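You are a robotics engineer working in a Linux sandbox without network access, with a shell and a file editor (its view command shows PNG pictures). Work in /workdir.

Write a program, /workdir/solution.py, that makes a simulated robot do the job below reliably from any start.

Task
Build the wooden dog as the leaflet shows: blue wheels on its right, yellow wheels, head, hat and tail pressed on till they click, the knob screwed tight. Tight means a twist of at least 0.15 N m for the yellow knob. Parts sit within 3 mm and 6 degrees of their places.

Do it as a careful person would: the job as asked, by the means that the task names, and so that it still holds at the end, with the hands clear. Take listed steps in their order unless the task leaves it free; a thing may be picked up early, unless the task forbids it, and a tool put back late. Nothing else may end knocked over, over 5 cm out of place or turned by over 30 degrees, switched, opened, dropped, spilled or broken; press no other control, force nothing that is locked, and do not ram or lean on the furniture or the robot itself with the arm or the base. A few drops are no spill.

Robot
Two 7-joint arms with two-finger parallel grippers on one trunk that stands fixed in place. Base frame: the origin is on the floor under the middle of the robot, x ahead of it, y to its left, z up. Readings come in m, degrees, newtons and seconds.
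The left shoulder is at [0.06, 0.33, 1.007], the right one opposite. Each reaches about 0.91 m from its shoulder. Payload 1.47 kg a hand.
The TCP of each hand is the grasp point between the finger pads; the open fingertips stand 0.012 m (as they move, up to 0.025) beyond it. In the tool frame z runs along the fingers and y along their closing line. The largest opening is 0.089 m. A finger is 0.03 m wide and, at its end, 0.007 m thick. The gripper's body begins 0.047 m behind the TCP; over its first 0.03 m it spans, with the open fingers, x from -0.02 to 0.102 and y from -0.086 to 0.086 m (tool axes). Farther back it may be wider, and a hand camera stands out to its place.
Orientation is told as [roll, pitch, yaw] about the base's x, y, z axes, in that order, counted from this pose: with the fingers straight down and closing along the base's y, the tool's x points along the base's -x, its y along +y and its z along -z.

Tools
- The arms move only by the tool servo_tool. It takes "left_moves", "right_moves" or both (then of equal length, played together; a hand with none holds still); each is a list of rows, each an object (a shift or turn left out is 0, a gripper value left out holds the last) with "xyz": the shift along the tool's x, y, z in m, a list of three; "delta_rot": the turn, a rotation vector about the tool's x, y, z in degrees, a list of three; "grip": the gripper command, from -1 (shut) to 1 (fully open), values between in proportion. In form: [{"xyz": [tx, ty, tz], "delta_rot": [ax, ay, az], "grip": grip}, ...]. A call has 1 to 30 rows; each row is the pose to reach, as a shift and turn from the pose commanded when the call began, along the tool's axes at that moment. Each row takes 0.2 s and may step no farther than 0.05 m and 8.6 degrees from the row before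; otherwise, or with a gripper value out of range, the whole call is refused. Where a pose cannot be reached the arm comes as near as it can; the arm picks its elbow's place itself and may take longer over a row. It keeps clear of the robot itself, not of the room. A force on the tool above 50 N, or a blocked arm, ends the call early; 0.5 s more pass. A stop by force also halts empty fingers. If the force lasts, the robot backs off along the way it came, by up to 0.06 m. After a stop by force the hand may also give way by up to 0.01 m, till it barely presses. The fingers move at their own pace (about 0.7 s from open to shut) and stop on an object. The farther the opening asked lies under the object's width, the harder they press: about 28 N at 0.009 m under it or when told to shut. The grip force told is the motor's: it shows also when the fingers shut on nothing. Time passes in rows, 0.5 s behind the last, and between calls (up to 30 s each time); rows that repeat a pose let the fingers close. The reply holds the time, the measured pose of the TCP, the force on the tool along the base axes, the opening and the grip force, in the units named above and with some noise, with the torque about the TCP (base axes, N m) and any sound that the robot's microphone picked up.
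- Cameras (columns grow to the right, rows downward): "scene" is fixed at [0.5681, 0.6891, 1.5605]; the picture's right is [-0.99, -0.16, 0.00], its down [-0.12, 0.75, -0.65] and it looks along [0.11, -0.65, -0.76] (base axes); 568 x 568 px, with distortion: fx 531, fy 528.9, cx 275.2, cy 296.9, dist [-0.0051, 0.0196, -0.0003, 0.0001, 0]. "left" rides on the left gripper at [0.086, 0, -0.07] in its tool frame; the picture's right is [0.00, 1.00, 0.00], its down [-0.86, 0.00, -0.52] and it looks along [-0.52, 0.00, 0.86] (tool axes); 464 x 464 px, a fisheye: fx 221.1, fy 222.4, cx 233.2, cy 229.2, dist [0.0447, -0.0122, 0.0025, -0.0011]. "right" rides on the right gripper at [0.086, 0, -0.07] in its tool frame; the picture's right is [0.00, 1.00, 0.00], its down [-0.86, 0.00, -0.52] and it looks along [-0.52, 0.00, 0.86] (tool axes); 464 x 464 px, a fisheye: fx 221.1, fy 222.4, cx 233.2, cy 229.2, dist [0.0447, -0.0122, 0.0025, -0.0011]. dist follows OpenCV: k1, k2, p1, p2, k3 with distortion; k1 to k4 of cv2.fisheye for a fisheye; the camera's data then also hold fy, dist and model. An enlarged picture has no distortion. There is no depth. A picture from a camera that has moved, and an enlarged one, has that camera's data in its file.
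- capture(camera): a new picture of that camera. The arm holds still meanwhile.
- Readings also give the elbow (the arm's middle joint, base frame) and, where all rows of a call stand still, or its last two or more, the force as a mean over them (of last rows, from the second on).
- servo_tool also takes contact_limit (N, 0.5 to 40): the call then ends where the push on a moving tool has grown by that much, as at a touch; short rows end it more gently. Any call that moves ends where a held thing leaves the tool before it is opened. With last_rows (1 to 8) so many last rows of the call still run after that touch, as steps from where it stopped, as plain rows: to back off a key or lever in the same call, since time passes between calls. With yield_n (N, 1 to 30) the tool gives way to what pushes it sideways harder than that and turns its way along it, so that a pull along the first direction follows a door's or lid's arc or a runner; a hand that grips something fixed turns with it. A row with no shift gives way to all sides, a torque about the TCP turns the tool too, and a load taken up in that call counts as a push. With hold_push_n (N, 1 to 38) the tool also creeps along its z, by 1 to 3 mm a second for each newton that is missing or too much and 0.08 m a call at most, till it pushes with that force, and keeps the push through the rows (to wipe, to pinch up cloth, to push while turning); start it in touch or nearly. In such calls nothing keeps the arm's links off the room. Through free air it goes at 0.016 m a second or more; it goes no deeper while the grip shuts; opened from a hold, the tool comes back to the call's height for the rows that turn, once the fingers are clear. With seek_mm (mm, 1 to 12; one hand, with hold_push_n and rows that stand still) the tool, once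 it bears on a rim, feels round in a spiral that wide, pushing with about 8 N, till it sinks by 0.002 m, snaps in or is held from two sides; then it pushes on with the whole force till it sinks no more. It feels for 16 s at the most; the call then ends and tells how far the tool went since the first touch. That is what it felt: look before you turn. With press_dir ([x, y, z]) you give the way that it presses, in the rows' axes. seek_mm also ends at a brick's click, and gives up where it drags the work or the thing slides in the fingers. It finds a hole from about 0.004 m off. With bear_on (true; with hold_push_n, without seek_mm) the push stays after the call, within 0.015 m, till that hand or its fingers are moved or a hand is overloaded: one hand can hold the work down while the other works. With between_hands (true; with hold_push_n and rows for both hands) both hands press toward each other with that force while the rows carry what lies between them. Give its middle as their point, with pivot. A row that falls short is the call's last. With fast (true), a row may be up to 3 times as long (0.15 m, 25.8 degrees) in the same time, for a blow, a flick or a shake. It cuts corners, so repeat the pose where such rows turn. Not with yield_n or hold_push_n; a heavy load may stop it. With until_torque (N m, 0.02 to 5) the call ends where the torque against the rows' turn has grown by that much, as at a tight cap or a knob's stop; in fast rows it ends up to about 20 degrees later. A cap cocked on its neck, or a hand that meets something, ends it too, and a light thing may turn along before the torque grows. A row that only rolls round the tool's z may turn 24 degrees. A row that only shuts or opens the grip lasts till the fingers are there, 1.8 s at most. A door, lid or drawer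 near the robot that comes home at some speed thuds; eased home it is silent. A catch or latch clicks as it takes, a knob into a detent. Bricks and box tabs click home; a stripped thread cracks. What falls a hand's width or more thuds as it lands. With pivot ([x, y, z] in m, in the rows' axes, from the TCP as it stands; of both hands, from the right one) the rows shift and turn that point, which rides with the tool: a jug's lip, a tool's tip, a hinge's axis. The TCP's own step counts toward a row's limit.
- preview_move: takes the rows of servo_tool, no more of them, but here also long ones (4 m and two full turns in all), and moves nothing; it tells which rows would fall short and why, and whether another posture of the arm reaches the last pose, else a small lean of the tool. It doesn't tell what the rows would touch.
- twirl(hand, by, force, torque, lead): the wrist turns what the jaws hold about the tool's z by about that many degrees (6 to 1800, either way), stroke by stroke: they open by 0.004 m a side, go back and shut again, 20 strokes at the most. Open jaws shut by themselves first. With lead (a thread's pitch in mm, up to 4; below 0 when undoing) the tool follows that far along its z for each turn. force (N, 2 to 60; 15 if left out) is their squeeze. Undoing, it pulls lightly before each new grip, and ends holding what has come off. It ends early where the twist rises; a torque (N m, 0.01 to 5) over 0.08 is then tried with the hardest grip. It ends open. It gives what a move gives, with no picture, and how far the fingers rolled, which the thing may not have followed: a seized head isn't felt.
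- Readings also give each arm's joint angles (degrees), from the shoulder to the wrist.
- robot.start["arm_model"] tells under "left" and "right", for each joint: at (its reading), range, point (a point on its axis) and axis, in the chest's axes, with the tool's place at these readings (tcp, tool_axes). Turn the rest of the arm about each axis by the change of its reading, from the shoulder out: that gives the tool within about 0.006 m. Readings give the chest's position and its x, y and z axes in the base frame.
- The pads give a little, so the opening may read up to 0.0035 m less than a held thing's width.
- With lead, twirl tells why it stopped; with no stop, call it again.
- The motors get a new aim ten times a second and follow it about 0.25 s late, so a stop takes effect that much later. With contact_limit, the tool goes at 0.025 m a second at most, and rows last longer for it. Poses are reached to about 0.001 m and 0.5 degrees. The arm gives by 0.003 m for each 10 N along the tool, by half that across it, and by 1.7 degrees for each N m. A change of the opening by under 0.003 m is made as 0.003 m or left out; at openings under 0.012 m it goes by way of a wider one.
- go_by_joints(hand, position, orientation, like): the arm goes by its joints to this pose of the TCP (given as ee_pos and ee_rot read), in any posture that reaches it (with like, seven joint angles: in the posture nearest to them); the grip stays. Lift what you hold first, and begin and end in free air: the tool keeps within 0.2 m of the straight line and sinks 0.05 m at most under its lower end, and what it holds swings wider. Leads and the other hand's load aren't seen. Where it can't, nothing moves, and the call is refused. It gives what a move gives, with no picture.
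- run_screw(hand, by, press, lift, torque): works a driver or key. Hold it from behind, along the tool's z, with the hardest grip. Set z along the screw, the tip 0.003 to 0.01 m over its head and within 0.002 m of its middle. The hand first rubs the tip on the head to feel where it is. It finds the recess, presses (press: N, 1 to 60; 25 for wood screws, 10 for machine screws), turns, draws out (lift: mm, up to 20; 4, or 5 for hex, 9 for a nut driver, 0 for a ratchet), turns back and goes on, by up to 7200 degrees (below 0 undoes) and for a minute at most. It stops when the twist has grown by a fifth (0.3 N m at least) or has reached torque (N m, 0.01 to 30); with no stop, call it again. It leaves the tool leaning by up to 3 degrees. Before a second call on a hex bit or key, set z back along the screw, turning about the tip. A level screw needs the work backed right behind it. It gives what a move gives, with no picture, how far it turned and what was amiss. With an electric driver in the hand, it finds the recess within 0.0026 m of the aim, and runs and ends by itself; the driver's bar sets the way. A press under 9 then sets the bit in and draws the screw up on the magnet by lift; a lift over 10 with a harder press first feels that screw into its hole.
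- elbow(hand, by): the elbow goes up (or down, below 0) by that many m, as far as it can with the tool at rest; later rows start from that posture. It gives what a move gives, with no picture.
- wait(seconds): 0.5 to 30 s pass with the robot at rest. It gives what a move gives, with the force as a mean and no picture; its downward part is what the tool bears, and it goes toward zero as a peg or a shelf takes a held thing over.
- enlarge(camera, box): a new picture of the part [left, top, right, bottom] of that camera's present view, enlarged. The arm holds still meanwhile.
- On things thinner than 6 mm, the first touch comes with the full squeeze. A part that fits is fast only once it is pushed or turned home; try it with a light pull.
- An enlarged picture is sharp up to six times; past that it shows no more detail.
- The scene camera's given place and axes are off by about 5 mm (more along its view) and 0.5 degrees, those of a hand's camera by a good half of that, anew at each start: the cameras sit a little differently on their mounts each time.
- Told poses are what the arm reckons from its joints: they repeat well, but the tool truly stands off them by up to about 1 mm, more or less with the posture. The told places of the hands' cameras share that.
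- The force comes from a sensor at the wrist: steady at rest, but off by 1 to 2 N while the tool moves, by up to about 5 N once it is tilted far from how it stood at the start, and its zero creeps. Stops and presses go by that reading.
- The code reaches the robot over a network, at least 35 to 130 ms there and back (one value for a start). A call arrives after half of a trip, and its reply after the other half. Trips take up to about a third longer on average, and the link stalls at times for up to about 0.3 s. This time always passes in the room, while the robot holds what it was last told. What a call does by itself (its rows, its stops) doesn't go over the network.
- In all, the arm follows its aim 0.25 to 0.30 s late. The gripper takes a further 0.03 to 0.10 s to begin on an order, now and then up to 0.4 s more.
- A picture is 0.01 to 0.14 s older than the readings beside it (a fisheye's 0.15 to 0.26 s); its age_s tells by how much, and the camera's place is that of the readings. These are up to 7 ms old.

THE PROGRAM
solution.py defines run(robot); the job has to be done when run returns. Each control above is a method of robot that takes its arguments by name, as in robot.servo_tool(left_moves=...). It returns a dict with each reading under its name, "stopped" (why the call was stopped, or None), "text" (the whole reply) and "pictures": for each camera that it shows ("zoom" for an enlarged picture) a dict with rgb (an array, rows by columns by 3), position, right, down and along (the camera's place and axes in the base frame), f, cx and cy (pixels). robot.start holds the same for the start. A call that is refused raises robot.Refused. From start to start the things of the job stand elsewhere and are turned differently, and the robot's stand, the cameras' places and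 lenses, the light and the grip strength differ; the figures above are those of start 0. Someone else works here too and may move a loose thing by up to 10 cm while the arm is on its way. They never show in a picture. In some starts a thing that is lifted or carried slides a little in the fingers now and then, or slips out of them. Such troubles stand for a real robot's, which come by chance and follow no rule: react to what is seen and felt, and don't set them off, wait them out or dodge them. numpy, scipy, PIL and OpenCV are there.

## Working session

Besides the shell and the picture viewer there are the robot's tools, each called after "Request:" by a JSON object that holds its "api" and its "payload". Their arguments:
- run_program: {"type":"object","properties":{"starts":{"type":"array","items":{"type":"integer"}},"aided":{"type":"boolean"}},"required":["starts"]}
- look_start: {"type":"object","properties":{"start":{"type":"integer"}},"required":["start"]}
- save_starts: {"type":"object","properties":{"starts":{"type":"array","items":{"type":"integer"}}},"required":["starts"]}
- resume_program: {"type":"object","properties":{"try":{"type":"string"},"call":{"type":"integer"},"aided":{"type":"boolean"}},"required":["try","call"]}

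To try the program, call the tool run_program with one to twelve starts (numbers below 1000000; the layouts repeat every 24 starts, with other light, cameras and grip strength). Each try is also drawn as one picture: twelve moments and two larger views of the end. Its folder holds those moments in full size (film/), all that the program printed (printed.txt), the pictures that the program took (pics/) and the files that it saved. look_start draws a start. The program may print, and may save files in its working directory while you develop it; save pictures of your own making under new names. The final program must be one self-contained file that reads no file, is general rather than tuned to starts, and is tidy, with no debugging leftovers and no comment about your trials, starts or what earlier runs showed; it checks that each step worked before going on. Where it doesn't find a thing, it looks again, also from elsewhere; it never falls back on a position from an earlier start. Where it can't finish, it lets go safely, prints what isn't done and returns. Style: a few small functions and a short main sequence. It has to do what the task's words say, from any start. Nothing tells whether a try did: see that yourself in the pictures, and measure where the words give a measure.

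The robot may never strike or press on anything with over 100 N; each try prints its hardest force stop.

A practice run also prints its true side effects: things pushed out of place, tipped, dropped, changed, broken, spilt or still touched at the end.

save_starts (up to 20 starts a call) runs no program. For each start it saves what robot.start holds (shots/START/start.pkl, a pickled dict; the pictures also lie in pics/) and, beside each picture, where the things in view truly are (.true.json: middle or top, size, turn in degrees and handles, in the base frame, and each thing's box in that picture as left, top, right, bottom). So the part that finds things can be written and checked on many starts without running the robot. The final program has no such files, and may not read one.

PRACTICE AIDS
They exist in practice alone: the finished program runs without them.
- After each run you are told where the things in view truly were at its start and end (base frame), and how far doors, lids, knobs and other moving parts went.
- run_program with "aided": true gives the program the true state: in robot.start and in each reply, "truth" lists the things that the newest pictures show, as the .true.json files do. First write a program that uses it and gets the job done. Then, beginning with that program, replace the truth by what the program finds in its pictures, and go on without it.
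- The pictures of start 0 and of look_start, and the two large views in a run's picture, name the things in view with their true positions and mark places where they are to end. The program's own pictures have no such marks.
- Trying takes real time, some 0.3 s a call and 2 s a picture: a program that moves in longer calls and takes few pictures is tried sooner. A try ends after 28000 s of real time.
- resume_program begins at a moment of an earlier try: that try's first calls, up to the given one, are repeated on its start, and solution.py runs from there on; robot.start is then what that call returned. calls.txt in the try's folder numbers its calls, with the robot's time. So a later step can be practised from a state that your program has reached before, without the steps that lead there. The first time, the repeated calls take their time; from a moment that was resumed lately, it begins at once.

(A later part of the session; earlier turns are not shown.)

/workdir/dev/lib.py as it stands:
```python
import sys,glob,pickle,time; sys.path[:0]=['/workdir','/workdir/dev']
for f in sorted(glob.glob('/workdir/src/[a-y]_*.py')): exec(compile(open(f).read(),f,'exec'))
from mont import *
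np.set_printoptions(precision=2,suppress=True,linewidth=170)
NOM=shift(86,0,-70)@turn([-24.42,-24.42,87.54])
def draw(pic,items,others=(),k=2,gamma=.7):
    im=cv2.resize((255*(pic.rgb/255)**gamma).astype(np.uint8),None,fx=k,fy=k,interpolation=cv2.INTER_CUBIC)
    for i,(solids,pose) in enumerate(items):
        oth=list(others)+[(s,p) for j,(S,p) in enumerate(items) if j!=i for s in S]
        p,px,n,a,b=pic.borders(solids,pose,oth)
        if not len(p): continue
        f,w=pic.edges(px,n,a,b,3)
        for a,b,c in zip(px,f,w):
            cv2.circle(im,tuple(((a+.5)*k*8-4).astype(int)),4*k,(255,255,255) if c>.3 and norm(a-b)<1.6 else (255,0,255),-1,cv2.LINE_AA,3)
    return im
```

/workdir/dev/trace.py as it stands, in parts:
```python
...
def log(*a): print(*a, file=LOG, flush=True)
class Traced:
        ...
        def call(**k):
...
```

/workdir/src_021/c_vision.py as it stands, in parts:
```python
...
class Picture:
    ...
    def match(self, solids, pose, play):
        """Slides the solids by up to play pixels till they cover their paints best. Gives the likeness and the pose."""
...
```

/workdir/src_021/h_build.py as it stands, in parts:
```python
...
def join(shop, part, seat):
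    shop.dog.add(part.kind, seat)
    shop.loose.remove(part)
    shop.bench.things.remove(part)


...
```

```bash
cd /workdir && cut -c1-210 runs/021_start25/log.txt | grep -v "T \[.*w88" | tail -95
```

```text
     #53 t100 servo l {'contact_limit': 6} [583.5 387.8 787.2] F [-0.2, 0.3, 0.0] T [-0.07, -0.01, 0.01] w8.0 g28  
    v9 fit blue 3 share 0.95 at [587.47 387.34 730.9 ] moved [-0.21  0.2   0.98  0.24 -0.3  -0.06]
     #57 t104 servo l {'contact_limit': 4} [582.7 388.3 766.2] F [-0.2, 0.3, -0.1] T [-0.06, -0.01, 0.02] w8.0 g27  
     #62 t110 servo l {'contact_limit': 3} [583.2 387.7 762.5] F [-0.1, 0.3, 0.2] T [-0.06, 0.02, 0.02] w8.0 g28 7: TOUCH 
    v10 search body 0.90 [649.4  -70.48 704.97] up [0. 0. 1.]
     #74 t147 servo l {'contact_limit': 6} [653.2 -73.9 793.4] F [0.0, 0.1, 0.4] T [-0.01, 0.03, 0.01] w19.8 g0  
     #79 t159 servo l {'contact_limit': 6} [691.8 174.6 823. ] F [0.1, 0.6, -3.2] T [-0.08, -0.01, 0.01] w7.6 g28  
    v11 fit red 9 share 0.98 at [690.21 168.35 735.94] moved [ 1.73 -0.45  0.93 -0.45 -0.11 -0.28]
     #86 t167 servo l {'contact_limit': 4} [691.8 176.5 802.8] F [-0.1, 0.5, -2.8] T [-0.08, -0.02, 0.0] w7.6 g28  
     #91 t173 servo l {'contact_limit': 3} [692.  176.3 798.3] F [0.0, 0.2, -2.0] T [-0.06, -0.01, 0.02] w7.6 g28 8: TOUCH 
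    v12 search body 0.85 [691.03 169.56 710.  ] up [ 0. -0.  1.]
     #101 t190 servo l {'contact_limit': 6} [693.5 177.8 800. ] F [0.3, 0.0, -0.1] T [0.0, 0.03, -0.01] w19.4 g0  
     #103 t193 servo l {'contact_limit': 15} [669.9 182.7 803.3] F [1.1, 0.1, -1.1] T [-0.02, 0.07, 0.04] w8.0 g28  
      joints [ 13.5  33.    0.  104.9   1.2  27.2  -2.4] [-0.26  1.03 -0.27 -0.02  0.05  0.02]
     #104 t194 servo l {'contact_limit': 15} [648.6 190.1 800.9] F [-0.3, 0.7, 2.7] T [-0.06, 0.06, 0.05] w8.0 g28  
      joints [ 11.3  28.1   2.4 123.4   3.   -1.4  -4.4] [ 1.52 -0.63 -1.01  0.02  0.15 -0.37]
     #105 t196 servo l {'contact_limit': 15} [625. 196. 792.] F [-3.3, 2.3, 7.0] T [-0.12, 0.06, 0.02] w8.0 g28  
      joints [  6.7  31.9   6.8 135.    1.2 -31.6  -5.3] [ 0.54 -0.28 -2.8   0.02  0.05  0.03]
     #106 t198 servo l {'contact_limit': 15} [608.6 198.9 772.2] F [-1.9, 1.0, 1.5] T [-0.12, 0.1, -0.03] w8.0 g28  
      joints [  5.7  41.3   7.  137.3  -1.3 -52.8  -5.3] [-2.95  1.08  2.06 -0.29 -0.25  0.07]
     #107 t200 servo l {'contact_limit': 15} [596.5 203.7 759.9] F [-1.1, 0.5, 1.3] T [-0.14, 0.06, -0.02] w8.0 g28  
      joints [  5.7  43.5   6.8 138.6  -1.1 -56.5  -5.3] [ 0.17 -0.48  0.04 -0.06  0.05 -0.16]
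     #108 t201 servo l {'contact_limit': 15} [589.6 205.1 745.8] F [-0.8, 0.4, 7.8] T [-0.14, -0.11, 0.07] w8.0 g28  
      joints [  6.3  46.8   6.4 138.2  -0.8 -60.3  -6. ] [ 4.44 -0.1  -1.3   0.26  0.85  0.24]
     #113 t209 servo l {'contact_limit': 6} [628.1 192.4 802.9] F [0.0, 0.0, -0.1] T [-0.04, 0.04, 0.03] w20.5 g0  
    v13 search body 0.88 [669.94 175.94 734.01] up [0. 1. 0.]
     #118 t216 servo l {'contact_limit': 6} [625.5 193.8 802.9] F [-0.3, 0.3, 0.3] T [-0.06, 0.03, 0.03] w20.5 g0  
    v14 search body 0.89 [669.84 175.97 734.08] up [0. 1. 0.]
     #124 t229 servo l {'contact_limit': 6} [642.  167.2 751.8] F [0.3, 0.3, 0.0] T [-0.05, 0.04, 0.0] w61.9 g0  
     #128 t236 servo l {'contact_limit': 6} [478.9 432.3 830.2] F [0.3, 0.3, -3.0] T [-0.09, 0.04, -0.01] w50.2 g28  
    v15 fit blue 3 share 0.95 at [588.71 386.64 705.7 ] moved [ 1.54 -1.23  0.64 -0.21 -0.13  0.17]
    v16 fit blue 3 share 0.98 at [588.82 507.2  705.42] moved [ 1.2  -0.64  0.37 -0.02 -0.    0.88]
     #135 t242 servo l {'contact_limit': 6} [575.5 431.2 831.8] F [0.1, 0.3, -3.0] T [-0.1, -0.01, 0.0] w50.2 g28  
    v17 fit red 9 share 0.94 at [600.49 445.84 814.87] moved [ 1.37 -0.09  0.62  0.42 -0.48 -0.14]
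     #139 t246 servo l {'contact_limit': 3} [576.1 431.9 823.4] F [0.0, 0.4, -3.0] T [-0.1, -0.02, -0.01] w50.2 g28  
     #141 t250 servo l {'contact_limit': 5} [576.4 432.4 812. ] F [0.1, 0.5, -1.5] T [-0.16, 0.01, 0.0] w50.2 g28 11: TOUCH 
     #142 t262 servo l {'hold_push_n': 10, 'seek_mm': 3} [577.4 434.7 806.7] F [0.5, 1.0, -0.9] T [-0.07, 0.04, -0.01] w50.2 g28 3: it sank and bears again, or is held from two sides the left tool went since th
     #143 t263 servo l {'contact_limit': 3} [577.5 434.8 806.6] F [0.3, 0.8, -2.3] T [-0.07, 0.01, -0.01] w50.2 g28 3: TOUCH 
     #144 t268 servo l {'hold_push_n': 14, 'seek_mm': 3} [578.1 439.  785.6] F [0.4, 0.8, -1.5] T [-0.13, 0.06, -0.01] w50.2 g28 3: it sank and bears again, or is held from two sides the left tool went since th
     #145 t270 servo l {'contact_limit': 3} [578.2 439.  775.3] F [0.5, 0.7, -1.1] T [0.08, 0.05, -0.01] w50.2 g28 10: TOUCH 
     #148 t275 servo l {'contact_limit': 6} [478.7 433.4 830.4] F [0.2, 0.1, -2.8] T [-0.06, 0.0, -0.01] w50.2 g28  
    v18 fit blue 3 share 0.96 at [590.56 382.58 706.26] moved [ 1.85 -4.07  0.56 -0.17 -0.1  -0.44]
    v19 fit blue 3 share 1.00 at [597.18 502.78 705.75] moved [ 8.36 -4.42  0.33 -0.03  0.03 -1.13]
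     #155 t281 servo l {'contact_limit': 6} [580.5 428.3 831.7] F [0.3, 0.1, -2.9] T [-0.07, 0.03, 0.0] w50.2 g28  
    v20 fit red 9 share 0.98 at [605.99 441.92 814.1 ] moved [-0.18  0.07 -0.48  0.39 -3.85  0.02]
     #159 t285 servo l {'contact_limit': 3} [580.1 427.4 823.6] F [0.7, 0.3, -2.9] T [-0.09, 0.09, 0.01] w50.2 g28  
     #164 t292 servo l {'contact_limit': 5} [581.1 426.9 811.6] F [0.3, 0.2, -1.7] T [-0.12, 0.07, -0.01] w50.2 g28 11: TOUCH 
     #165 t297 servo l {'hold_push_n': 10, 'seek_mm': 3} [579.8 430.3 804.7] F [0.4, 0.0, -2.5] T [-0.06, 0.05, -0.02] w50.2 g27 3: it sank and bears again, or is held from two sides the left tool went since th
     #166 t299 servo l {'contact_limit': 3} [580.9 429.9 795.7] F [0.6, 0.3, -2.5] T [0.03, 0.11, 0.01] w50.2 g28 9: TOUCH 
     #167 t304 servo l {'hold_push_n': 14, 'seek_mm': 3} [580.8 435.2 785.8] F [0.5, 0.6, -0.8] T [-0.07, 0.05, 0.0] w50.2 g28 3: it sank and bears again, or is held from two sides the left tool went since the 
     #168 t305 servo l {'contact_limit': 3} [581.2 435.  785.3] F [0.3, 0.5, -1.6] T [-0.06, 0.02, 0.0] w50.2 g28 3: TOUCH 
MISHAP the body does not go onto the axles
     #170 t310 servo l {'contact_limit': 3} [581.3 435.2 831.9] F [0.4, 0.3, -1.6] T [0.02, 0.04, 0.0] w50.2 g27 10: TOUCH 
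    v21 search body 0.45 [636.2  452.16 729.15] up [0. 1. 0.]
    v21 search head 0.80 [ 573.87 -352.49  732.88] up [ 0. -1.  0.]
    v21 search saddle 0.93 [ 583.11 -458.5   710.08] up [-0.  0.  1.]
    v21 search blue wheel 0.75 [652.56 360.85 704.99] up [-0. -0.  1.]
    v21 search blue wheel 0.00 [596.4  381.84 706.27] up [ 0. -0.  1.]
    v21 search yellow wheel 0.85 [547.95 120.56 709.92] up [-0. -0.  1.]
    v21 search yellow wheel 0.84 [548.16 214.14 709.9 ] up [-0. -0.  1.]
    v21 search drum 0.68 [ 559.93 -587.    704.98] up [-0. -0.  1.]
    v21 search ears 0.74 [522.04 -60.27 705.04] up [0. 0. 1.]
    v21 search collar 0.73 [485.85 123.87 704.98] up [-0. -0.  1.]
    v21 search knob 0.82 [ 656.87 -489.95  709.99] up [ 0. -0.  1.]
    v21 search hat 0.64 [ 715.7  -426.    709.95] up [0. 0. 1.]
    v21 search tail 0.77 [729.83 325.94 721.75] up [-0.99 -0.   -0.1 ]
    v21 search blue wheel 0.43 [ 817.02 -287.1   731.77] up [-0.95 -0.   -0.33]
    v25 search blue wheel 0.93 [650.37 364.91 705.43] up [-0. -0.  1.]
     #196 t365 servo l {'contact_limit': 6} [650.6 365.5 762.7] F [0.5, -0.2, 0.6] T [0.02, 0.07, 0.0] w20.5 g0  
     #200 t373 servo l {'contact_limit': 6} [659.7 132.1 792.6] F [0.4, -0.1, 0.1] T [0.02, 0.06, -0.01] w8.0 g28  
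    v26 fit blue 3 share 0.98 at [660.08 131.78 735.99] moved [-0.52  0.11  0.96  0.05 -0.07 -0.08]
     #204 t377 servo l {'contact_limit': 4} [658.3 132.6 772. ] F [0.6, 0.1, 0.2] T [-0.02, 0.09, -0.01] w8.0 g28  
     #209 t383 servo l {'contact_limit': 3} [658.6 131.4 767.9] F [0.4, -0.1, 0.4] T [0.0, 0.06, 0.0] w8.0 g28 7: TOUCH 
Traceback (most recent call last):
  File "solution.py", line 1387, in run
    try: resumed(restore(Traced(robot))) if RESUME else _run(Traced(robot))
                                                        ~~~~^^^^^^^^^^^^^^^
  File "solution.py", line 1314, in run
    if not attempt(shop, step):
           ~~~~~~~^^^^^^^^^^^^
  File "solution.py", line 1373, in attempt
    return _attempt(shop, logged)
  File "solution.py", line 1303, in attempt
    step(shop)
    ~~~~^^^^^^
  File "solution.py", line 1371, in logged
    try: step(shop)
         ~~~~^^^^^^
  File "solution.py", line 1129, in mount_blue_wheels
    wheels = stand_wheels(shop, wheels, wheel_site(shop, wheels))
  File "solution.py", line 1108, in stand_wheels
    shop.set_down(*shop.fetch(wheels[i], wheels[i].alike(site @ seats[i])))
                              ~~~~~~^^^
IndexError: list index out of range
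```

```bash
cd /workdir && cat dev/show.py; python dev/show.py 021_start25 15 16 17 18 19 20; sed -n '1,60p' runs/021_start25/log.txt | cut -c1-200 | grep -v search
```

```text
"""show.py RUNDIR n n n ... : overlays of the fits in saved views"""
exec(open('/workdir/dev/lib.py').read())
def load(run,i):
    v=pickle.load(open(f'{run}/v{int(i):03d}.pkl','rb')); p=Picture(v['data'],v['pose'])
    for f in v['fits']:
        f['solids']=[Solid(a,b) for a,b,c in f['solids']]; f['others']=[(Solid(a,b),c) for a,b,c in f['others']]
    return p,v['fits']
if __name__=='__main__' and len(sys.argv)>2:
    run=glob.glob('/workdir/runs/'+sys.argv[1])[0]; ims=[]
    for i in sys.argv[2:]:
        p,F=load(run,i); im=(255*(p.rgb/255)**.7).astype(np.uint8).copy()
        for f in F:
            pts,px,n,a,b=p.borders(f['solids'],f['pose'],f['others'])
            if not len(px): continue
            g,w=p.edges(px,n,a,b,3)
            for a,b,c in zip(px,g,w): cv2.circle(im,tuple((a*8).astype(int)),5,(255,255,255) if c>.3 and norm(a-b)<1.6 else (255,0,255),-1,cv2.LINE_AA,3)
        cv2.putText(im,i,(5,20),0,.7,(0,255,0),2); ims.append(im)
    mont(ims,'/workdir/pics/a.png',min(4,len(ims)))
STEP 0 finding the parts call 0
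    v0 fit black 2 share 0.94 at [660.47 298.45 898.51] moved [ 0.67 -1.25 -1.29 -0.   -0.   -0.  ]
    v1 fit black 2 share 0.92 at [ 657.77 -301.4   898.58] moved [-2.53 -1.7  -1.72 -0.   -0.    0.  ]
STEP 1 mounting the blue wheels call 20
     #28 t57 servo l {'contact_limit': 6} [617.1  95.9 768. ] F [0.4, -0.4, 0.0] T [0.05, 0.04, 0.0] w19.8 g0  
     #32 t68 servo l {'contact_limit': 6} [587.2 508.3 787.6] F [0.2, -0.2, 0.0] T [0.02, 0.02, 0.01] w8.0 g28  
    v7 fit blue 3 share 0.98 at [587.92 508.44 730.68] moved [-0.61  0.12  0.55  0.12  0.06 -0.06]
     #36 t72 servo l {'contact_limit': 4} [586.1 507.4 767.3] F [0.2, 0.2, 0.1] T [-0.03, 0.02, 0.0] w8.0 g28  
     #39 t76 servo l {'contact_limit': 3} [587.  507.8 763.3] F [-0.1, 0.0, 0.3] T [-0.01, 0.02, 0.0] w8.0 g27 7: TOUCH 
     #49 t92 servo l {'contact_limit': 6} [701.7 191.3 767.2] F [-0.3, 0.2, 0.2] T [-0.04, -0.01, 0.02] w19.8 g0  
     #53 t100 servo l {'contact_limit': 6} [583.5 387.8 787.2] F [-0.2, 0.3, 0.0] T [-0.07, -0.01, 0.01] w8.0 g28  
    v9 fit blue 3 share 0.95 at [587.47 387.34 730.9 ] moved [-0.21  0.2   0.98  0.24 -0.3  -0.06]
     #57 t104 servo l {'contact_limit': 4} [582.7 388.3 766.2] F [-0.2, 0.3, -0.1] T [-0.06, -0.01, 0.02] w8.0 g27  
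     #62 t110 servo l {'contact_limit': 3} [583.2 387.7 762.5] F [-0.1, 0.3, 0.2] T [-0.06, 0.02, 0.02] w8.0 g28 7: TOUCH 
     #74 t147 servo l {'contact_limit': 6} [653.2 -73.9 793.4] F [0.0, 0.1, 0.4] T [-0.01, 0.03, 0.01] w19.8 g0  
     #79 t159 servo l {'contact_limit': 6} [691.8 174.6 823. ] F [0.1, 0.6, -3.2] T [-0.08, -0.01, 0.01] w7.6 g28  
    v11 fit red 9 share 0.98 at [690.21 168.35 735.94] moved [ 1.73 -0.45  0.93 -0.45 -0.11 -0.28]
     #86 t167 servo l {'contact_limit': 4} [691.8 176.5 802.8] F [-0.1, 0.5, -2.8] T [-0.08, -0.02, 0.0] w7.6 g28  
     #91 t173 servo l {'contact_limit': 3} [692.  176.3 798.3] F [0.0, 0.2, -2.0] T [-0.06, -0.01, 0.02] w7.6 g28 8: TOUCH 
     #101 t190 servo l {'contact_limit': 6} [693.5 177.8 800. ] F [0.3, 0.0, -0.1] T [0.0, 0.03, -0.01] w19.4 g0  
     #103 t193 servo l {'contact_limit': 15} [669.9 182.7 803.3] F [1.1, 0.1, -1.1] T [-0.02, 0.07, 0.04] w8.0 g28  
      joints [ 13.5  33.    0.  104.9   1.2  27.2  -2.4] [-0.26  1.03 -0.27 -0.02  0.05  0.02]
     #104 t194 servo l {'contact_limit': 15} [648.6 190.1 800.9] F [-0.3, 0.7, 2.7] T [-0.06, 0.06, 0.05] w8.0 g28  
      joints [ 11.3  28.1   2.4 123.4   3.   -1.4  -4.4] [ 1.52 -0.63 -1.01  0.02  0.15 -0.37]
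     #105 t196 servo l {'contact_limit': 15} [625. 196. 792.] F [-3.3, 2.3, 7.0] T [-0.12, 0.06, 0.02] w8.0 g28  
      joints [  6.7  31.9   6.8 135.    1.2 -31.6  -5.3] [ 0.54 -0.28 -2.8   0.02  0.05  0.03]
     #106 t198 servo l {'contact_limit': 15} [608.6 198.9 772.2] F [-1.9, 1.0, 1.5] T [-0.12, 0.1, -0.03] w8.0 g28  
      joints [  5.7  41.3   7.  137.3  -1.3 -52.8  -5.3] [-2.95  1.08  2.06 -0.29 -0.25  0.07]
     #107 t200 servo l {'contact_limit': 15} [596.5 203.7 759.9] F [-1.1, 0.5, 1.3] T [-0.14, 0.06, -0.02] w8.0 g28  
      joints [  5.7  43.5   6.8 138.6  -1.1 -56.5  -5.3] [ 0.17 -0.48  0.04 -0.06  0.05 -0.16]
     #108 t201 servo l {'contact_limit': 15} [589.6 205.1 745.8] F [-0.8, 0.4, 7.8] T [-0.14, -0.11, 0.07] w8.0 g28  
      joints [  6.3  46.8   6.4 138.2  -0.8 -60.3  -6. ] [ 4.44 -0.1  -1.3   0.26  0.85  0.24]
     #113 t209 servo l {'contact_limit': 6} [628.1 192.4 802.9] F [0.0, 0.0, -0.1] T [-0.04, 0.04, 0.03] w20.5 g0  
     #118 t216 servo l {'contact_limit': 6} [625.5 193.8 802.9] F [-0.3, 0.3, 0.3] T [-0.06, 0.03, 0.03] w20.5 g0  
     #124 t229 servo l {'contact_limit': 6} [642.  167.2 751.8] F [0.3, 0.3, 0.0] T [-0.05, 0.04, 0.0] w61.9 g0  
     #128 t236 servo l {'contact_limit': 6} [478.9 432.3 830.2] F [0.3, 0.3, -3.0] T [-0.09, 0.04, -0.01] w50.2 g28  
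    v15 fit blue 3 share 0.95 at [588.71 386.64 705.7 ] moved [ 1.54 -1.23  0.64 -0.21 -0.13  0.17]
    v16 fit blue 3 share 0.98 at [588.82 507.2  705.42] moved [ 1.2  -0.64  0.37 -0.02 -0.    0.88]
     #135 t242 servo l {'contact_limit': 6} [575.5 431.2 831.8] F [0.1, 0.3, -3.0] T [-0.1, -0.01, 0.0] w50.2 g28  
    v17 fit red 9 share 0.94 at [600.49 445.84 814.87] moved [ 1.37 -0.09  0.62  0.42 -0.48 -0.14]
     #139 t246 servo l {'contact_limit': 3} [576.1 431.9 823.4] F [0.0, 0.4, -3.0] T [-0.1, -0.02, -0.01] w50.2 g28  
```

View /workdir/pics/a.png

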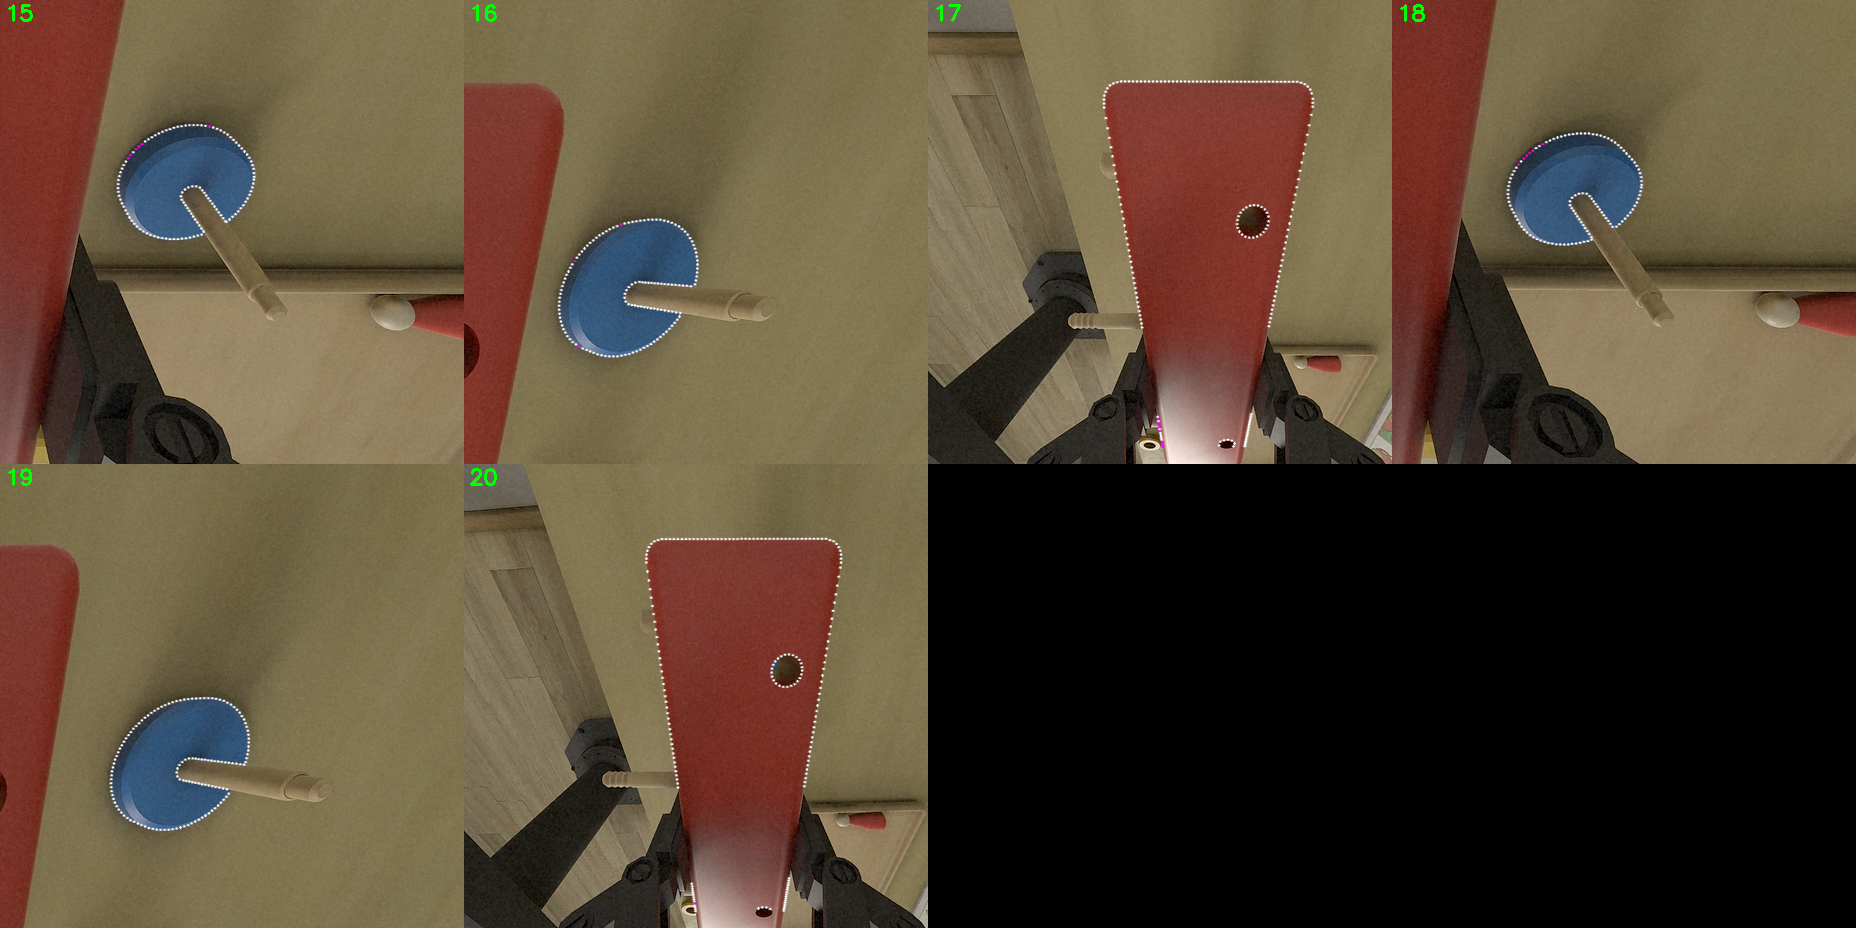

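```bash
cd /workdir && for d in runs/021_start* runs/020_start*; do echo "== $d"; awk '/^STEP 1 /{f=1} /^STEP 2 /{f=0} f' $d/log.txt | grep -A30 -E "fit red 9" | grep -E "contact_limit': 5|hold_push|contact_limit': 3.*w5|contact_limit': 3.*w49" | sed -E "s/servo . //; s/'contact_limit'/cl/; s/'hold_push_n'/hp/; s/it sank and bears again, or is held from two sides the left tool went since the first touch//" | cut -c6-150 | head -9; done
```

```text
== runs/021_start24
#298 t544 {cl: 3} [642.1 518.6 824.6] F [-0.3, 0.4, -3.7] T [-0.07, -0.1, 0.0] w50.0 g28  
#303 t550 {cl: 5} [642.5 518.6 810.9] F [-0.4, 0.3, -3.6] T [-0.07, -0.07, 0.0] w50.0 g28 13: TOUCH 
#304 t571 {hp: 10, 'seek_mm': 3} [642.3 522.4 761. ] F [-3.2, -0.7, 5.3] T [-0.11, -0.17, -0.07] w50.0 g28  the left tool went since the first to
#305 t572 {cl: 3} [642.5 522.5 760.9] F [-2.9, -0.8, 6.8] T [-0.06, 0.06, 0.04] w50.0 g27  
== runs/021_start25
#139 t246 {cl: 3} [576.1 431.9 823.4] F [0.0, 0.4, -3.0] T [-0.1, -0.02, -0.01] w50.2 g28  
#141 t250 {cl: 5} [576.4 432.4 812. ] F [0.1, 0.5, -1.5] T [-0.16, 0.01, 0.0] w50.2 g28 11: TOUCH 
#142 t262 {hp: 10, 'seek_mm': 3} [577.4 434.7 806.7] F [0.5, 1.0, -0.9] T [-0.07, 0.04, -0.01] w50.2 g28 3: : [0.0009, 0.0024, -0.0051]
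#143 t263 {cl: 3} [577.5 434.8 806.6] F [0.3, 0.8, -2.3] T [-0.07, 0.01, -0.01] w50.2 g28 3: TOUCH 
#144 t268 {hp: 14, 'seek_mm': 3} [578.1 439.  785.6] F [0.4, 0.8, -1.5] T [-0.13, 0.06, -0.01] w50.2 g28 3: : [-0.0002, 0.004, -0.0205]
#145 t270 {cl: 3} [578.2 439.  775.3] F [0.5, 0.7, -1.1] T [0.08, 0.05, -0.01] w50.2 g28 10: TOUCH 
#159 t285 {cl: 3} [580.1 427.4 823.6] F [0.7, 0.3, -2.9] T [-0.09, 0.09, 0.01] w50.2 g28  
#164 t292 {cl: 5} [581.1 426.9 811.6] F [0.3, 0.2, -1.7] T [-0.12, 0.07, -0.01] w50.2 g28 11: TOUCH 
#165 t297 {hp: 10, 'seek_mm': 3} [579.8 430.3 804.7] F [0.4, 0.0, -2.5] T [-0.06, 0.05, -0.02] w50.2 g27 3: : [-0.0012, 0.003, -0.0068]
== runs/021_start27
#235 t432 {cl: 3} [585.9 467.  823.5] F [-0.3, 0.6, -2.9] T [-0.06, -0.09, 0.01] w50.0 g28  
#240 t441 {cl: 5} [585.8 466.1 793.8] F [-0.1, 0.5, -3.0] T [-0.04, -0.05, 0.01] w50.0 g28  
#241 t446 {cl: 5} [585.5 466.  764.3] F [-0.2, 0.3, -2.9] T [-0.03, -0.07, 0.0] w50.0 g28  
#242 t448 {cl: 5} [585.7 466.3 762.6] F [-0.6, 0.1, -1.8] T [-0.01, -0.1, 0.0] w50.0 g28 4: TOUCH 
== runs/021_start39
#135 t243 {cl: 3} [573.3 584.5 824. ] F [0.3, -0.2, -3.9] T [-0.02, 0.03, 0.0] w50.0 g28  
#140 t250 {cl: 5} [574.2 584.6 811.9] F [0.3, 0.1, -2.4] T [-0.06, 0.05, 0.01] w50.0 g28 12: TOUCH 
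#141 t262 {hp: 10, 'seek_mm': 3} [573.9 582.4 760.5] F [0.2, 0.1, -1.9] T [-0.03, 0.09, 0.0] w50.0 g28 3: : [-0.0005, -0.0026, -0.0509]
#142 t263 {cl: 3} [574.  582.4 760.5] F [0.2, 0.2, -1.1] T [-0.06, 0.08, 0.01] w50.0 g28  
== runs/021_start40
#139 t264 {cl: 3} [639.  437.8 823.7] F [0.4, -0.1, -2.8] T [-0.03, 0.05, -0.03] w50.0 g28  
#144 t273 {cl: 5} [637.9 437.9 794.5] F [0.1, -0.4, -3.0] T [0.01, 0.02, -0.02] w50.0 g28  
#145 t278 {cl: 5} [638.  438.3 765.3] F [0.4, -0.5, -3.1] T [0.03, 0.05, -0.02] w50.0 g28  
#146 t279 {cl: 5} [638.4 438.4 760.9] F [0.0, 0.2, 1.2] T [-0.19, 0.04, -0.03] w50.0 g28  
== runs/021_start41
#133 t239 {cl: 3} [574.4 527.3 823.7] F [0.6, -0.3, -2.8] T [-0.01, 0.09, 0.0] w49.9 g28  
#138 t248 {cl: 5} [574.1 528.3 793.8] F [0.4, 0.1, -3.0] T [-0.07, 0.06, 0.0] w49.9 g27  
#139 t252 {cl: 5} [574.2 528.6 764.2] F [0.5, 0.0, -2.9] T [-0.07, 0.08, 0.01] w49.9 g28  
#140 t254 {cl: 5} [574.5 528.7 761.1] F [0.0, -0.2, 0.3] T [-0.09, 0.1, 0.0] w49.9 g27  
== runs/021_start42
#139 t267 {cl: 3} [573.8 450.6 822.6] F [0.3, -0.3, -3.0] T [-0.01, 0.03, 0.0] w50.0 g27  
#144 t276 {cl: 5} [573.7 451.  793.9] F [0.2, -0.1, -3.3] T [-0.03, 0.03, -0.02] w50.0 g28  
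#145 t281 {cl: 5} [573.5 450.8 763.6] F [0.2, -0.1, -2.9] T [-0.03, 0.04, -0.01] w50.0 g28  
#146 t283 {cl: 5} [573.7 452.  759.7] F [-0.9, -0.2, 1.4] T [-0.22, 0.03, -0.04] w50.0 g28  
== runs/021_start43
#135 t245 {cl: 3} [621.3 541.8 823.9] F [0.3, 0.0, -2.9] T [-0.05, 0.06, 0.01] w50.0 g27  
#140 t252 {cl: 5} [623.5 541.7 811.4] F [0.1, -0.1, -1.3] T [-0.1, 0.01, 0.0] w50.0 g28 12: TOUCH 
#141 t264 {hp: 10, 'seek_mm': 3} [623.2 539.  780. ] F [1.3, -0.9, -1.7] T [0.02, 0.17, 0.04] w50.0 g28 3: : [-0.0007, -0.0027, -0.0312]
#142 t266 {cl: 3} [623.5 539.1 779.6] F [0.8, -0.6, -2.0] T [0.04, 0.15, 0.06] w50.0 g28 3: TOUCH 
#143 t269 {hp: 14, 'seek_mm': 3} [625.  540.6 759.7] F [0.2, -0.3, -1.9] T [-0.09, 0.08, 0.0] w50.0 g28 3: : [0.0009, 0.0021, -0.0186]
#144 t270 {cl: 3} [625.  540.6 759.7] F [1.0, -0.2, -2.4] T [-0.07, 0.11, 0.02] w50.0 g28 3: TOUCH 
== runs/021_start44
#130 t231 {cl: 3} [557.4 575.6 823.2] F [0.0, -0.1, -3.1] T [-0.03, -0.02, 0.0] w49.9 g28  
#135 t240 {cl: 5} [557.8 575.2 794.2] F [-0.4, 0.2, -3.2] T [-0.07, -0.06, 0.0] w49.9 g28  
#136 t244 {cl: 5} [558.  575.2 764.8] F [-0.1, -0.1, -3.1] T [-0.03, -0.03, 0.01] w49.9 g27  
#137 t246 {cl: 5} [558.2 575.5 761.7] F [-0.6, 0.3, 0.1] T [-0.2, -0.08, -0.02] w49.9 g28  
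== runs/021_start45
#138 t256 {cl: 3} [573.2 575.8 822.6] F [-0.4, 0.1, -2.6] T [-0.08, -0.07, 0.02] w49.9 g28  
#143 t264 {cl: 5} [573.  575.4 810. ] F [-0.6, 0.3, -2.0] T [-0.15, -0.06, 0.0] w49.9 g27 13: TOUCH 
#144 t284 {hp: 10, 'seek_mm': 3} [571.4 573.4 759. ] F [0.5, -3.2, 6.4] T [-0.03, -0.03, 0.03] w49.9 g28  the left tool went since the first touc
#145 t285 {cl: 3} [570.9 574.3 759.2] F [1.1, -2.0, 6.7] T [-0.08, -0.08, 0.08] w49.9 g28  
== runs/021_start46
#140 t246 {cl: 3} [574.3 434.5 824.8] F [0.3, 0.0, -3.1] T [-0.05, 0.05, -0.01] w49.9 g25  
#145 t255 {cl: 5} [575.4 434.2 795.4] F [0.7, 0.4, -3.1] T [-0.1, 0.11, -0.02] w49.9 g24  
#146 t260 {cl: 5} [575.2 434.1 765.6] F [0.3, 0.4, -3.2] T [-0.1, 0.04, 0.0] w49.9 g25  
#147 t262 {cl: 5} [575.2 433.9 761.6] F [0.6, 0.4, -2.6] T [-0.06, 0.05, -0.01] w49.9 g24 5: TOUCH 
== runs/021_start47
#213 t400 {cl: 3} [573.4 631.9 826.4] F [0.1, 0.7, -3.8] T [-0.15, 0.0, -0.01] w50.0 g28  
#218 t409 {cl: 5} [573.6 631.8 797. ] F [0.0, 0.3, -3.6] T [-0.09, -0.02, -0.01] w50.0 g27  
#219 t414 {cl: 5} [573.8 632.1 766.8] F [0.3, 0.4, -3.4] T [-0.11, 0.03, -0.01] w50.0 g28  
#220 t415 {cl: 5} [574.3 632.7 764. ] F [-0.4, 0.7, 0.8] T [-0.21, 0.03, -0.01] w50.0 g27  
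== runs/020_start1
#139 t266 {cl: 3} [574.4 432.9 822.9] F [-0.1, -0.2, -2.4] T [-0.01, -0.03, 0.01] w50.0 g28  
#144 t275 {cl: 5} [574.5 433.1 794.7] F [-0.4, -0.2, -2.5] T [-0.02, -0.07, 0.01] w50.0 g28  
#145 t280 {cl: 5} [574.5 433.  765.4] F [-0.4, 0.0, -2.6] T [-0.03, -0.07, 0.01] w50.0 g28  
#146 t282 {cl: 5} [574.7 432.8 759.9] F [-0.3, 0.0, -0.7] T [0.03, -0.08, 0.04] w50.0 g28  
== runs/020_start13
#136 t256 {cl: 3} [588.5 618.  824.1] F [0.2, 0.0, -3.1] T [0.01, -0.01, 0.01] w50.1 g28  
#141 t263 {cl: 5} [588.7 618.  809.4] F [0.3, 0.1, -2.4] T [0.03, 0.02, 0.0] w50.1 g28 13: TOUCH 
#142 t267 {hp: 10, 'seek_mm': 3} [591.  617.7 760.3] F [-0.5, -0.2, -1.9] T [0.0, -0.01, 0.02] w50.1 g28 3: : [0.0015, -0.0004, -0.048]
#143 t268 {cl: 3} [591.3 617.9 760.2] F [-0.2, 0.1, -1.0] T [-0.03, 0.02, 0.01] w50.1 g28  
== runs/020_start15
#164 t312 {cl: 3} [573.7 584.7 824.7] F [0.4, 0.0, -3.3] T [-0.04, 0.07, 0.02] w49.9 g27  
#169 t320 {cl: 5} [573.9 585.4 794.4] F [0.4, 0.3, -3.2] T [-0.1, 0.06, 0.02] w49.9 g28  
#170 t325 {cl: 5} [574.2 585.2 765.4] F [0.2, 0.0, -3.2] T [-0.05, 0.03, 0.01] w49.9 g28  
#171 t327 {cl: 5} [574.5 585.3 761.2] F [0.3, -0.5, -2.4] T [0.08, 0.04, 0.01] w49.9 g28 5: TOUCH 
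== runs/020_start6
#137 t266 {cl: 3} [534.7 576.3 823.8] F [0.0, 0.1, -2.9] T [-0.07, -0.01, -0.01] w49.9 g28  
#142 t275 {cl: 5} [534.9 576.6 793.8] F [0.0, 0.2, -2.9] T [-0.07, 0.0, 0.01] w49.9 g28  
#143 t279 {cl: 5} [535.4 576.8 764.3] F [0.0, -0.1, -2.8] T [-0.03, 0.0, 0.0] w49.9 g28  
#144 t281 {cl: 5} [535.2 576.9 760.8] F [-0.4, 0.3, -0.9] T [-0.11, -0.06, 0.0] w49.9 g28  
```

```bash
cd /workdir && cat > dev/seeks.py <<'E'
import re,sys,glob,numpy as np
from collections import defaultdict
out=defaultdict(list)
for d in sorted(sum([glob.glob('runs/'+a+'_start*') for a in sys.argv[1:]],[])):
    L=open(d+'/log.txt').read().split('\n'); step=None; prev=None
    for l in L:
        if l.startswith('STEP'): step=re.sub(r' call.*','',l)[5:]
        m=re.match(r'\s+#(\d+) t(\d+) servo (.) (\{.*?\})? *\[([^\]]*)\]',l)
        if m:
            p=np.array(m[5].split(),float); t=int(m[2])
            if 'seek_mm' in l: out[step].append('%s:%ds(%.1f %.1f %.1f)%s'%(d.split('start')[1],t-prev[1],*(p-prev[0]),'C' if 'heard' in l else ''))
            prev=p,t
for k in sorted(out,key=lambda k:int(k.split()[0])): print(k,'\n   ',' '.join(out[k]))
E
python dev/seeks.py 021 020
```

```text
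1 mounting the blue wheels 
    13:4s(2.3 -0.3 -49.1) 24:21s(-0.2 3.8 -49.9) 25:12s(1.0 2.3 -5.3) 25:5s(0.6 4.2 -21.0) 25:5s(-1.3 3.4 -6.9) 25:5s(-0.1 5.3 -9.9) 39:12s(-0.3 -2.2 -51.4) 43:12s(-0.3 -2.7 -31.4) 43:3s(1.5 1.5 -19.9) 45:20s(-1.6 -2.0 -51.0)
2 putting the yellow wheel on 
    15:3s(0.0 -0.8 -7.2) 6:3s(1.0 -0.3 -7.0) 24:2s(-0.5 0.8 -6.7) 27:5s(-1.6 -1.0 -7.4) 40:3s(0.0 0.7 -6.7) 41:3s(0.4 -0.6 -6.8) 47:3s(0.6 -0.6 -6.9)
4 putting the yellow wheel on 
    13:4s(-0.6 0.0 -8.0) 15:18s(-0.3 -2.5 -6.3) 6:18s(-1.0 -2.0 -8.3) 24:18s(0.2 -2.1 -7.5) 27:4s(-0.8 0.9 -7.8) 40:3s(0.3 -1.0 -6.4) 41:3s(-0.2 -1.0 -6.9) 42:4s(0.4 -0.9 -7.7) 47:3s(0.1 -0.2 -6.7)
12 putting the head on 
    1:7s(-1.1 3.6 -9.9)C 27:3s(0.4 -1.8 -9.9) 40:3s(1.2 -0.9 -10.3)C 44:8s(-1.2 2.5 -10.1)C 45:3s(-0.5 0.6 -9.7) 46:4s(-1.2 -0.6 -9.3)
14 putting the ears on 
    46:18s(-2.2 -0.1 -14.7)
15 putting the hat on 
    1:2s(1.6 1.0 -10.2)C 27:3s(-0.8 -0.5 -8.9)C 39:2s(0.6 -0.5 -8.5)C 40:3s(0.8 0.6 -8.7)C 41:2s(0.5 0.0 -8.7)C 43:4s(-0.4 0.3 -9.1)C 45:3s(0.7 0.1 -9.2)C 46:13s(-0.3 0.2 -5.7)
17 putting the tail on 
    6:4s(-2.8 0.5 -11.8)C 27:2s(0.8 -0.1 -9.5)C 39:3s(-1.1 0.7 -7.5) 41:11s(-0.8 0.9 -6.3) 42:3s(0.1 -0.5 -8.0) 44:3s(0.5 0.2 -9.5)C 45:2s(0.3 -1.1 -9.1)C
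```

```bash
cd /workdir && cat > dev/st.sh <<'E'
#!/bin/bash
# st.sh RUN STEP : the log of one step, shortened
awk -v s=$2 '/^STEP/{f=($2==s)} f' /workdir/runs/$1/log.txt | sed -E "s/servo //; s/'contact_limit'/cl/; s/'hold_push_n'/hp/; s/it sank and bears again, or is held from two sides/SANK/; s/the (left|right) tool went since the first touch//; s/ T \[[^]]*\]//; s/^ +/ /" | cut -c1-${3:-170}
E
chmod +x dev/st.sh; dev/st.sh 021_start46 15; dev/st.sh 021_start46 16 | head -24
```

```text
STEP 15 putting the hat on call 537
 #540 t1076 r {cl: 6} [ 703.9 -443.1  799.2] F [0.2, 0.4, 0.2] w71.3 g0  
 v69 search hat 0.79 [ 720.05 -456.32  710.15] up [-0.  0.  1.]
 #546 t1085 r {cl: 6} [ 714.6 -455.7  741.4] F [-0.2, 0.0, 0.1] w35.2 g0  
 v70 fit red 41 share 0.81 at [633.59 -95.02 716.55] moved [-0.11 -0.72  0.46 -0.22 -0.21 -0.13]
 v71 fit blue 2 share 0.87 at [585.73 -49.3  845.56] moved [ 0.31  0.01 -0.25  0.07 -0.02  0.05]
 #555 t1097 r {cl: 3} [581.2 -51.6 867.7] F [-0.1, 0.0, 0.0] w23.1 g25  
 #560 t1103 r {cl: 5} [581.5 -52.3 864.6] F [-0.6, 0.2, 0.6] w23.1 g24 5: TOUCH 
 #561 t1116 r {hp: 10, 'seek_mm': 3} [581.2 -52.1 858.9] F [-0.5, 0.5, 0.9] w23.1 g25 3: SANK : [-0.001, -0.0001, -0.0054]
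 #562 t1117 r {cl: 3} [581.2 -51.9 858.9] F [-0.5, 0.6, 0.9] w23.1 g25 3: TOUCH 
 v72 fit red 41 share 0.79 at [633.1  -95.02 716.94] moved [-0.49 -0.    0.39  0.08  0.03  1.15]
 v73 fit blue 2 share 0.37 at [584.29 -50.25 825.42] moved [ 0.12 -0.04 -0.31 -0.48  0.52  0.45]
 SEATED hat False [-0.  0.  2. -0.  0.  0.]
 v74 fit red 41 share 0.83 at [633.25 -94.56 717.24] moved [ 0.14  0.46  0.3   0.08  0.01 -0.12]
 v75 fit blue 2 share 0.79 at [585.92 -48.81 826.94] moved [ 1.49  1.    0.84 -1.65  2.98  0.03]
 SEATED hat True [ 1.75 -0.41  2.83  1.06  3.24  0.03]
STEP 16 pressing the hat home call 574
 #578 t1134 r {cl: 6} [584.4 -49.8 885.2] F [-0.3, 0.1, 0.1] w0.0 g19  
 #579 t1137 r {cl: 3} [584.6 -49.5 877.8] F [-0.2, 0.0, 1.0] w0.0 g20 9: TOUCH 
 #580 t1138 r {hp: 8} [585.3 -49.2 877.3] F [-0.8, -0.9, 8.5] w0.0 g19  
 #581 t1140 r {hp: 12} [585.6 -48.7 876.8] F [-1.1, -1.0, 11.2] w0.0 g20  
 #582 t1141 r {hp: 16} [586.7 -48.1 876.7] F [-1.9, -1.6, 15.0] w0.0 g19  
 #583 t1142 r {hp: 20} [587.2 -47.6 876.6] F [-2.7, -1.7, 20.5] w0.0 g19  
 #584 t1144 r {hp: 24} [587.9 -47.1 876.2] F [-2.8, -1.7, 24.2] w0.0 g19  
 #585 t1145 r {hp: 28} [588.4 -46.6 876.1] F [-3.2, -2.0, 28.0] w0.0 g19  
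 #586 t1146 r {hp: 32} [589.3 -45.5 876.2] F [-4.2, -2.6, 32.0] w0.0 g19  
 v76 fit red 43 share 0.77 at [634.36 -92.54 717.04] moved [ 1.11  2.02 -0.19  0.15  0.03 -1.02]
MISHAP the hat has not clicked
 v77 search body 0.46 [632.54 -92.83 717.12] up [-0.  0.  1.]
 v77 search tail 0.77 [680.65 382.09 716.78] up [-0.99 -0.   -0.1 ]
 #612 t1198 r {cl: 3} [585.7 -47.2 877.7] F [-0.8, -0.2, 1.5] w0.0 g20 7: TOUCH 
 #613 t1200 r {hp: 8} [586.3 -46.6 877.8] F [-1.7, -1.0, 7.1] w0.0 g20  
 #614 t1201 r {hp: 12} [587.2 -45.8 877.5] F [-2.5, -1.4, 12.2] w0.0 g20  
 #615 t1202 r {hp: 16} [587.3 -45.7 877.2] F [-2.5, -1.7, 15.1] w0.0 g20  
 #616 t1204 r {hp: 20} [588.1 -44.9 876.9] F [-3.1, -2.0, 19.0] w0.0 g20  
 #617 t1205 r {hp: 24} [589.3 -43.7 876.5] F [-4.1, -2.7, 24.2] w0.0 g20  
 #618 t1206 r {hp: 28} [589.7 -43.3 876.1] F [-3.4, -1.1, 27.4] w0.0 g20  
 #619 t1208 r {hp: 32} [590.5 -42.3 875.7] F [-3.1, -1.3, 30.8] w0.0 g21  
 v81 fit red 43 share 0.76 at [634.55 -92.59 716.54] moved [ 2.01  0.23 -0.57  0.12 -0.25 -0.07]
MISHAP the hat has not clicked
```

```bash
cd /workdir && dev/st.sh 021_start46 12; dev/st.sh 021_start46 13;  dev/st.sh 021_start46 14; python dev/show.py 021_start46 65 66 67 68 70 71 73 75
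```

```text
STEP 12 putting the head on call 464
 v58 search head 0.83 [ 580.18 -314.12  710.06] up [ 0. -0.  1.]
 #473 t959 r {cl: 6} [ 580.1 -314.2  746.4] F [-0.2, -0.2, 0.0] w58.1 g0  
 #477 t967 r {cl: 6} [585.2 -51.4 836.6] F [-0.1, -0.2, -0.6] w46.0 g25  
 v59 fit red 31 share 0.88 at [632.95 -94.95 716.45] moved [ 1.43  2.09  0.25 -0.   -0.11  0.95]
 v60 fit red 6 share 0.78 at [585.58 -51.88 797.76] moved [-0.79 -0.06 -2.66 -0.35  1.76  0.23]
 #483 t972 r {cl: 3} [586.3 -49.2 829.4] F [-0.2, 0.0, -0.8] w46.0 g25  
 #488 t978 r {cl: 5} [586.6 -48.7 826.2] F [-0.4, -0.3, 0.2] w46.0 g25 6: TOUCH 
 #489 t982 r {hp: 10, 'seek_mm': 3} [585.4 -49.3 816.9] F [-0.3, -0.4, 0.7] w46.0 g25 3: SANK : [-0.0015, -0.0006, -0.0093]
 #490 t983 r {cl: 3} [585.6 -49.3 816.9] F [-0.3, -0.1, 0.9] w46.0 g25 3: TOUCH 
 v61 fit red 31 share 0.87 at [633.28 -94.97 716.49] moved [ 0.33 -0.03  0.04  0.05 -0.13  0.06]
 v62 fit red 6 share 0.93 at [585.42 -49.22 777.96] moved [-0.54 -0.08 -0.66  0.35 -0.11  0.3 ]
 SEATED head True [ 0.33  0.43  1.34 -0.33 -0.17  0.3 ]
STEP 13 pressing the head home call 496
 #500 t996 r {cl: 3} [586.6 -48.7 858.9] F [-0.6, -0.4, 0.7] w0.0 g19 12: TOUCH 
 #501 t998 r {hp: 8} [588.3 -47.7 858.1] F [-1.1, -0.5, 7.5] w0.0 g19  
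 #502 t999 r {hp: 12} [588.1 -48.3 857.3] F [-3.3, -1.5, 12.5] w0.0 g19  heard: snap
 v63 fit red 37 share 0.91 at [633.86 -94.6  716.76] moved [ 0.58  0.37  0.27  0.12 -0.12 -0.31]
STEP 14 putting the ears on call 505
 #508 t1011 r {cl: 6} [ 476.7 -480.9  800.2] F [0.0, 0.1, 0.0] w0.0 g19  
 v64 search ears 0.70 [ 495.43 -489.91  705.81] up [ 0. -0.  1.]
 #514 t1021 r {cl: 6} [ 495.5 -490.5  743.6] F [-0.2, 0.1, 0.0] w70.4 g0  
 #518 t1029 r {cl: 6} [586.5 -48.  868.1] F [0.0, 0.2, -0.5] w60.5 g25  
 v65 fit red 37 share 0.94 at [634.01 -94.72 716.53] moved [ 0.16 -0.11 -0.23 -0.02 -0.01  0.09]
 v66 fit brown 4 share 0.68 at [588.05 -47.07 832.19] moved [-0.26 -1.56  1.63 -3.49  1.71  1.59]
 #524 t1035 r {cl: 3} [587.4 -49.5 858. ] F [-0.1, 0.1, 0.0] w60.1 g25  
 #529 t1043 r {cl: 5} [587.7 -48.5 838.1] F [-0.5, -0.1, 0.3] w60.1 g25 18: TOUCH 
 #530 t1061 r {hp: 10, 'seek_mm': 3} [585.5 -48.6 823.4] F [0.5, 0.8, 7.3] w59.2 g23  : [-0.0022, 0.0002, -0.0005]
 #531 t1062 r {cl: 3} [585.9 -48.9 823.4] F [-0.4, -0.1, 9.1] w59.2 g23  
 v67 fit red 37 share 0.91 at [633.7  -94.29 716.09] moved [-0.31  0.42 -0.45  0.11 -0.16  0.32]
 v68 fit brown 4 share 0.91 at [585.42 -48.7  788.56] moved [-0.55  0.09  0.43  0.18  0.36 -0.87]
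 SEATED ears True [ 0.46  0.31  0.43  0.12 -0.38 -0.87]
```

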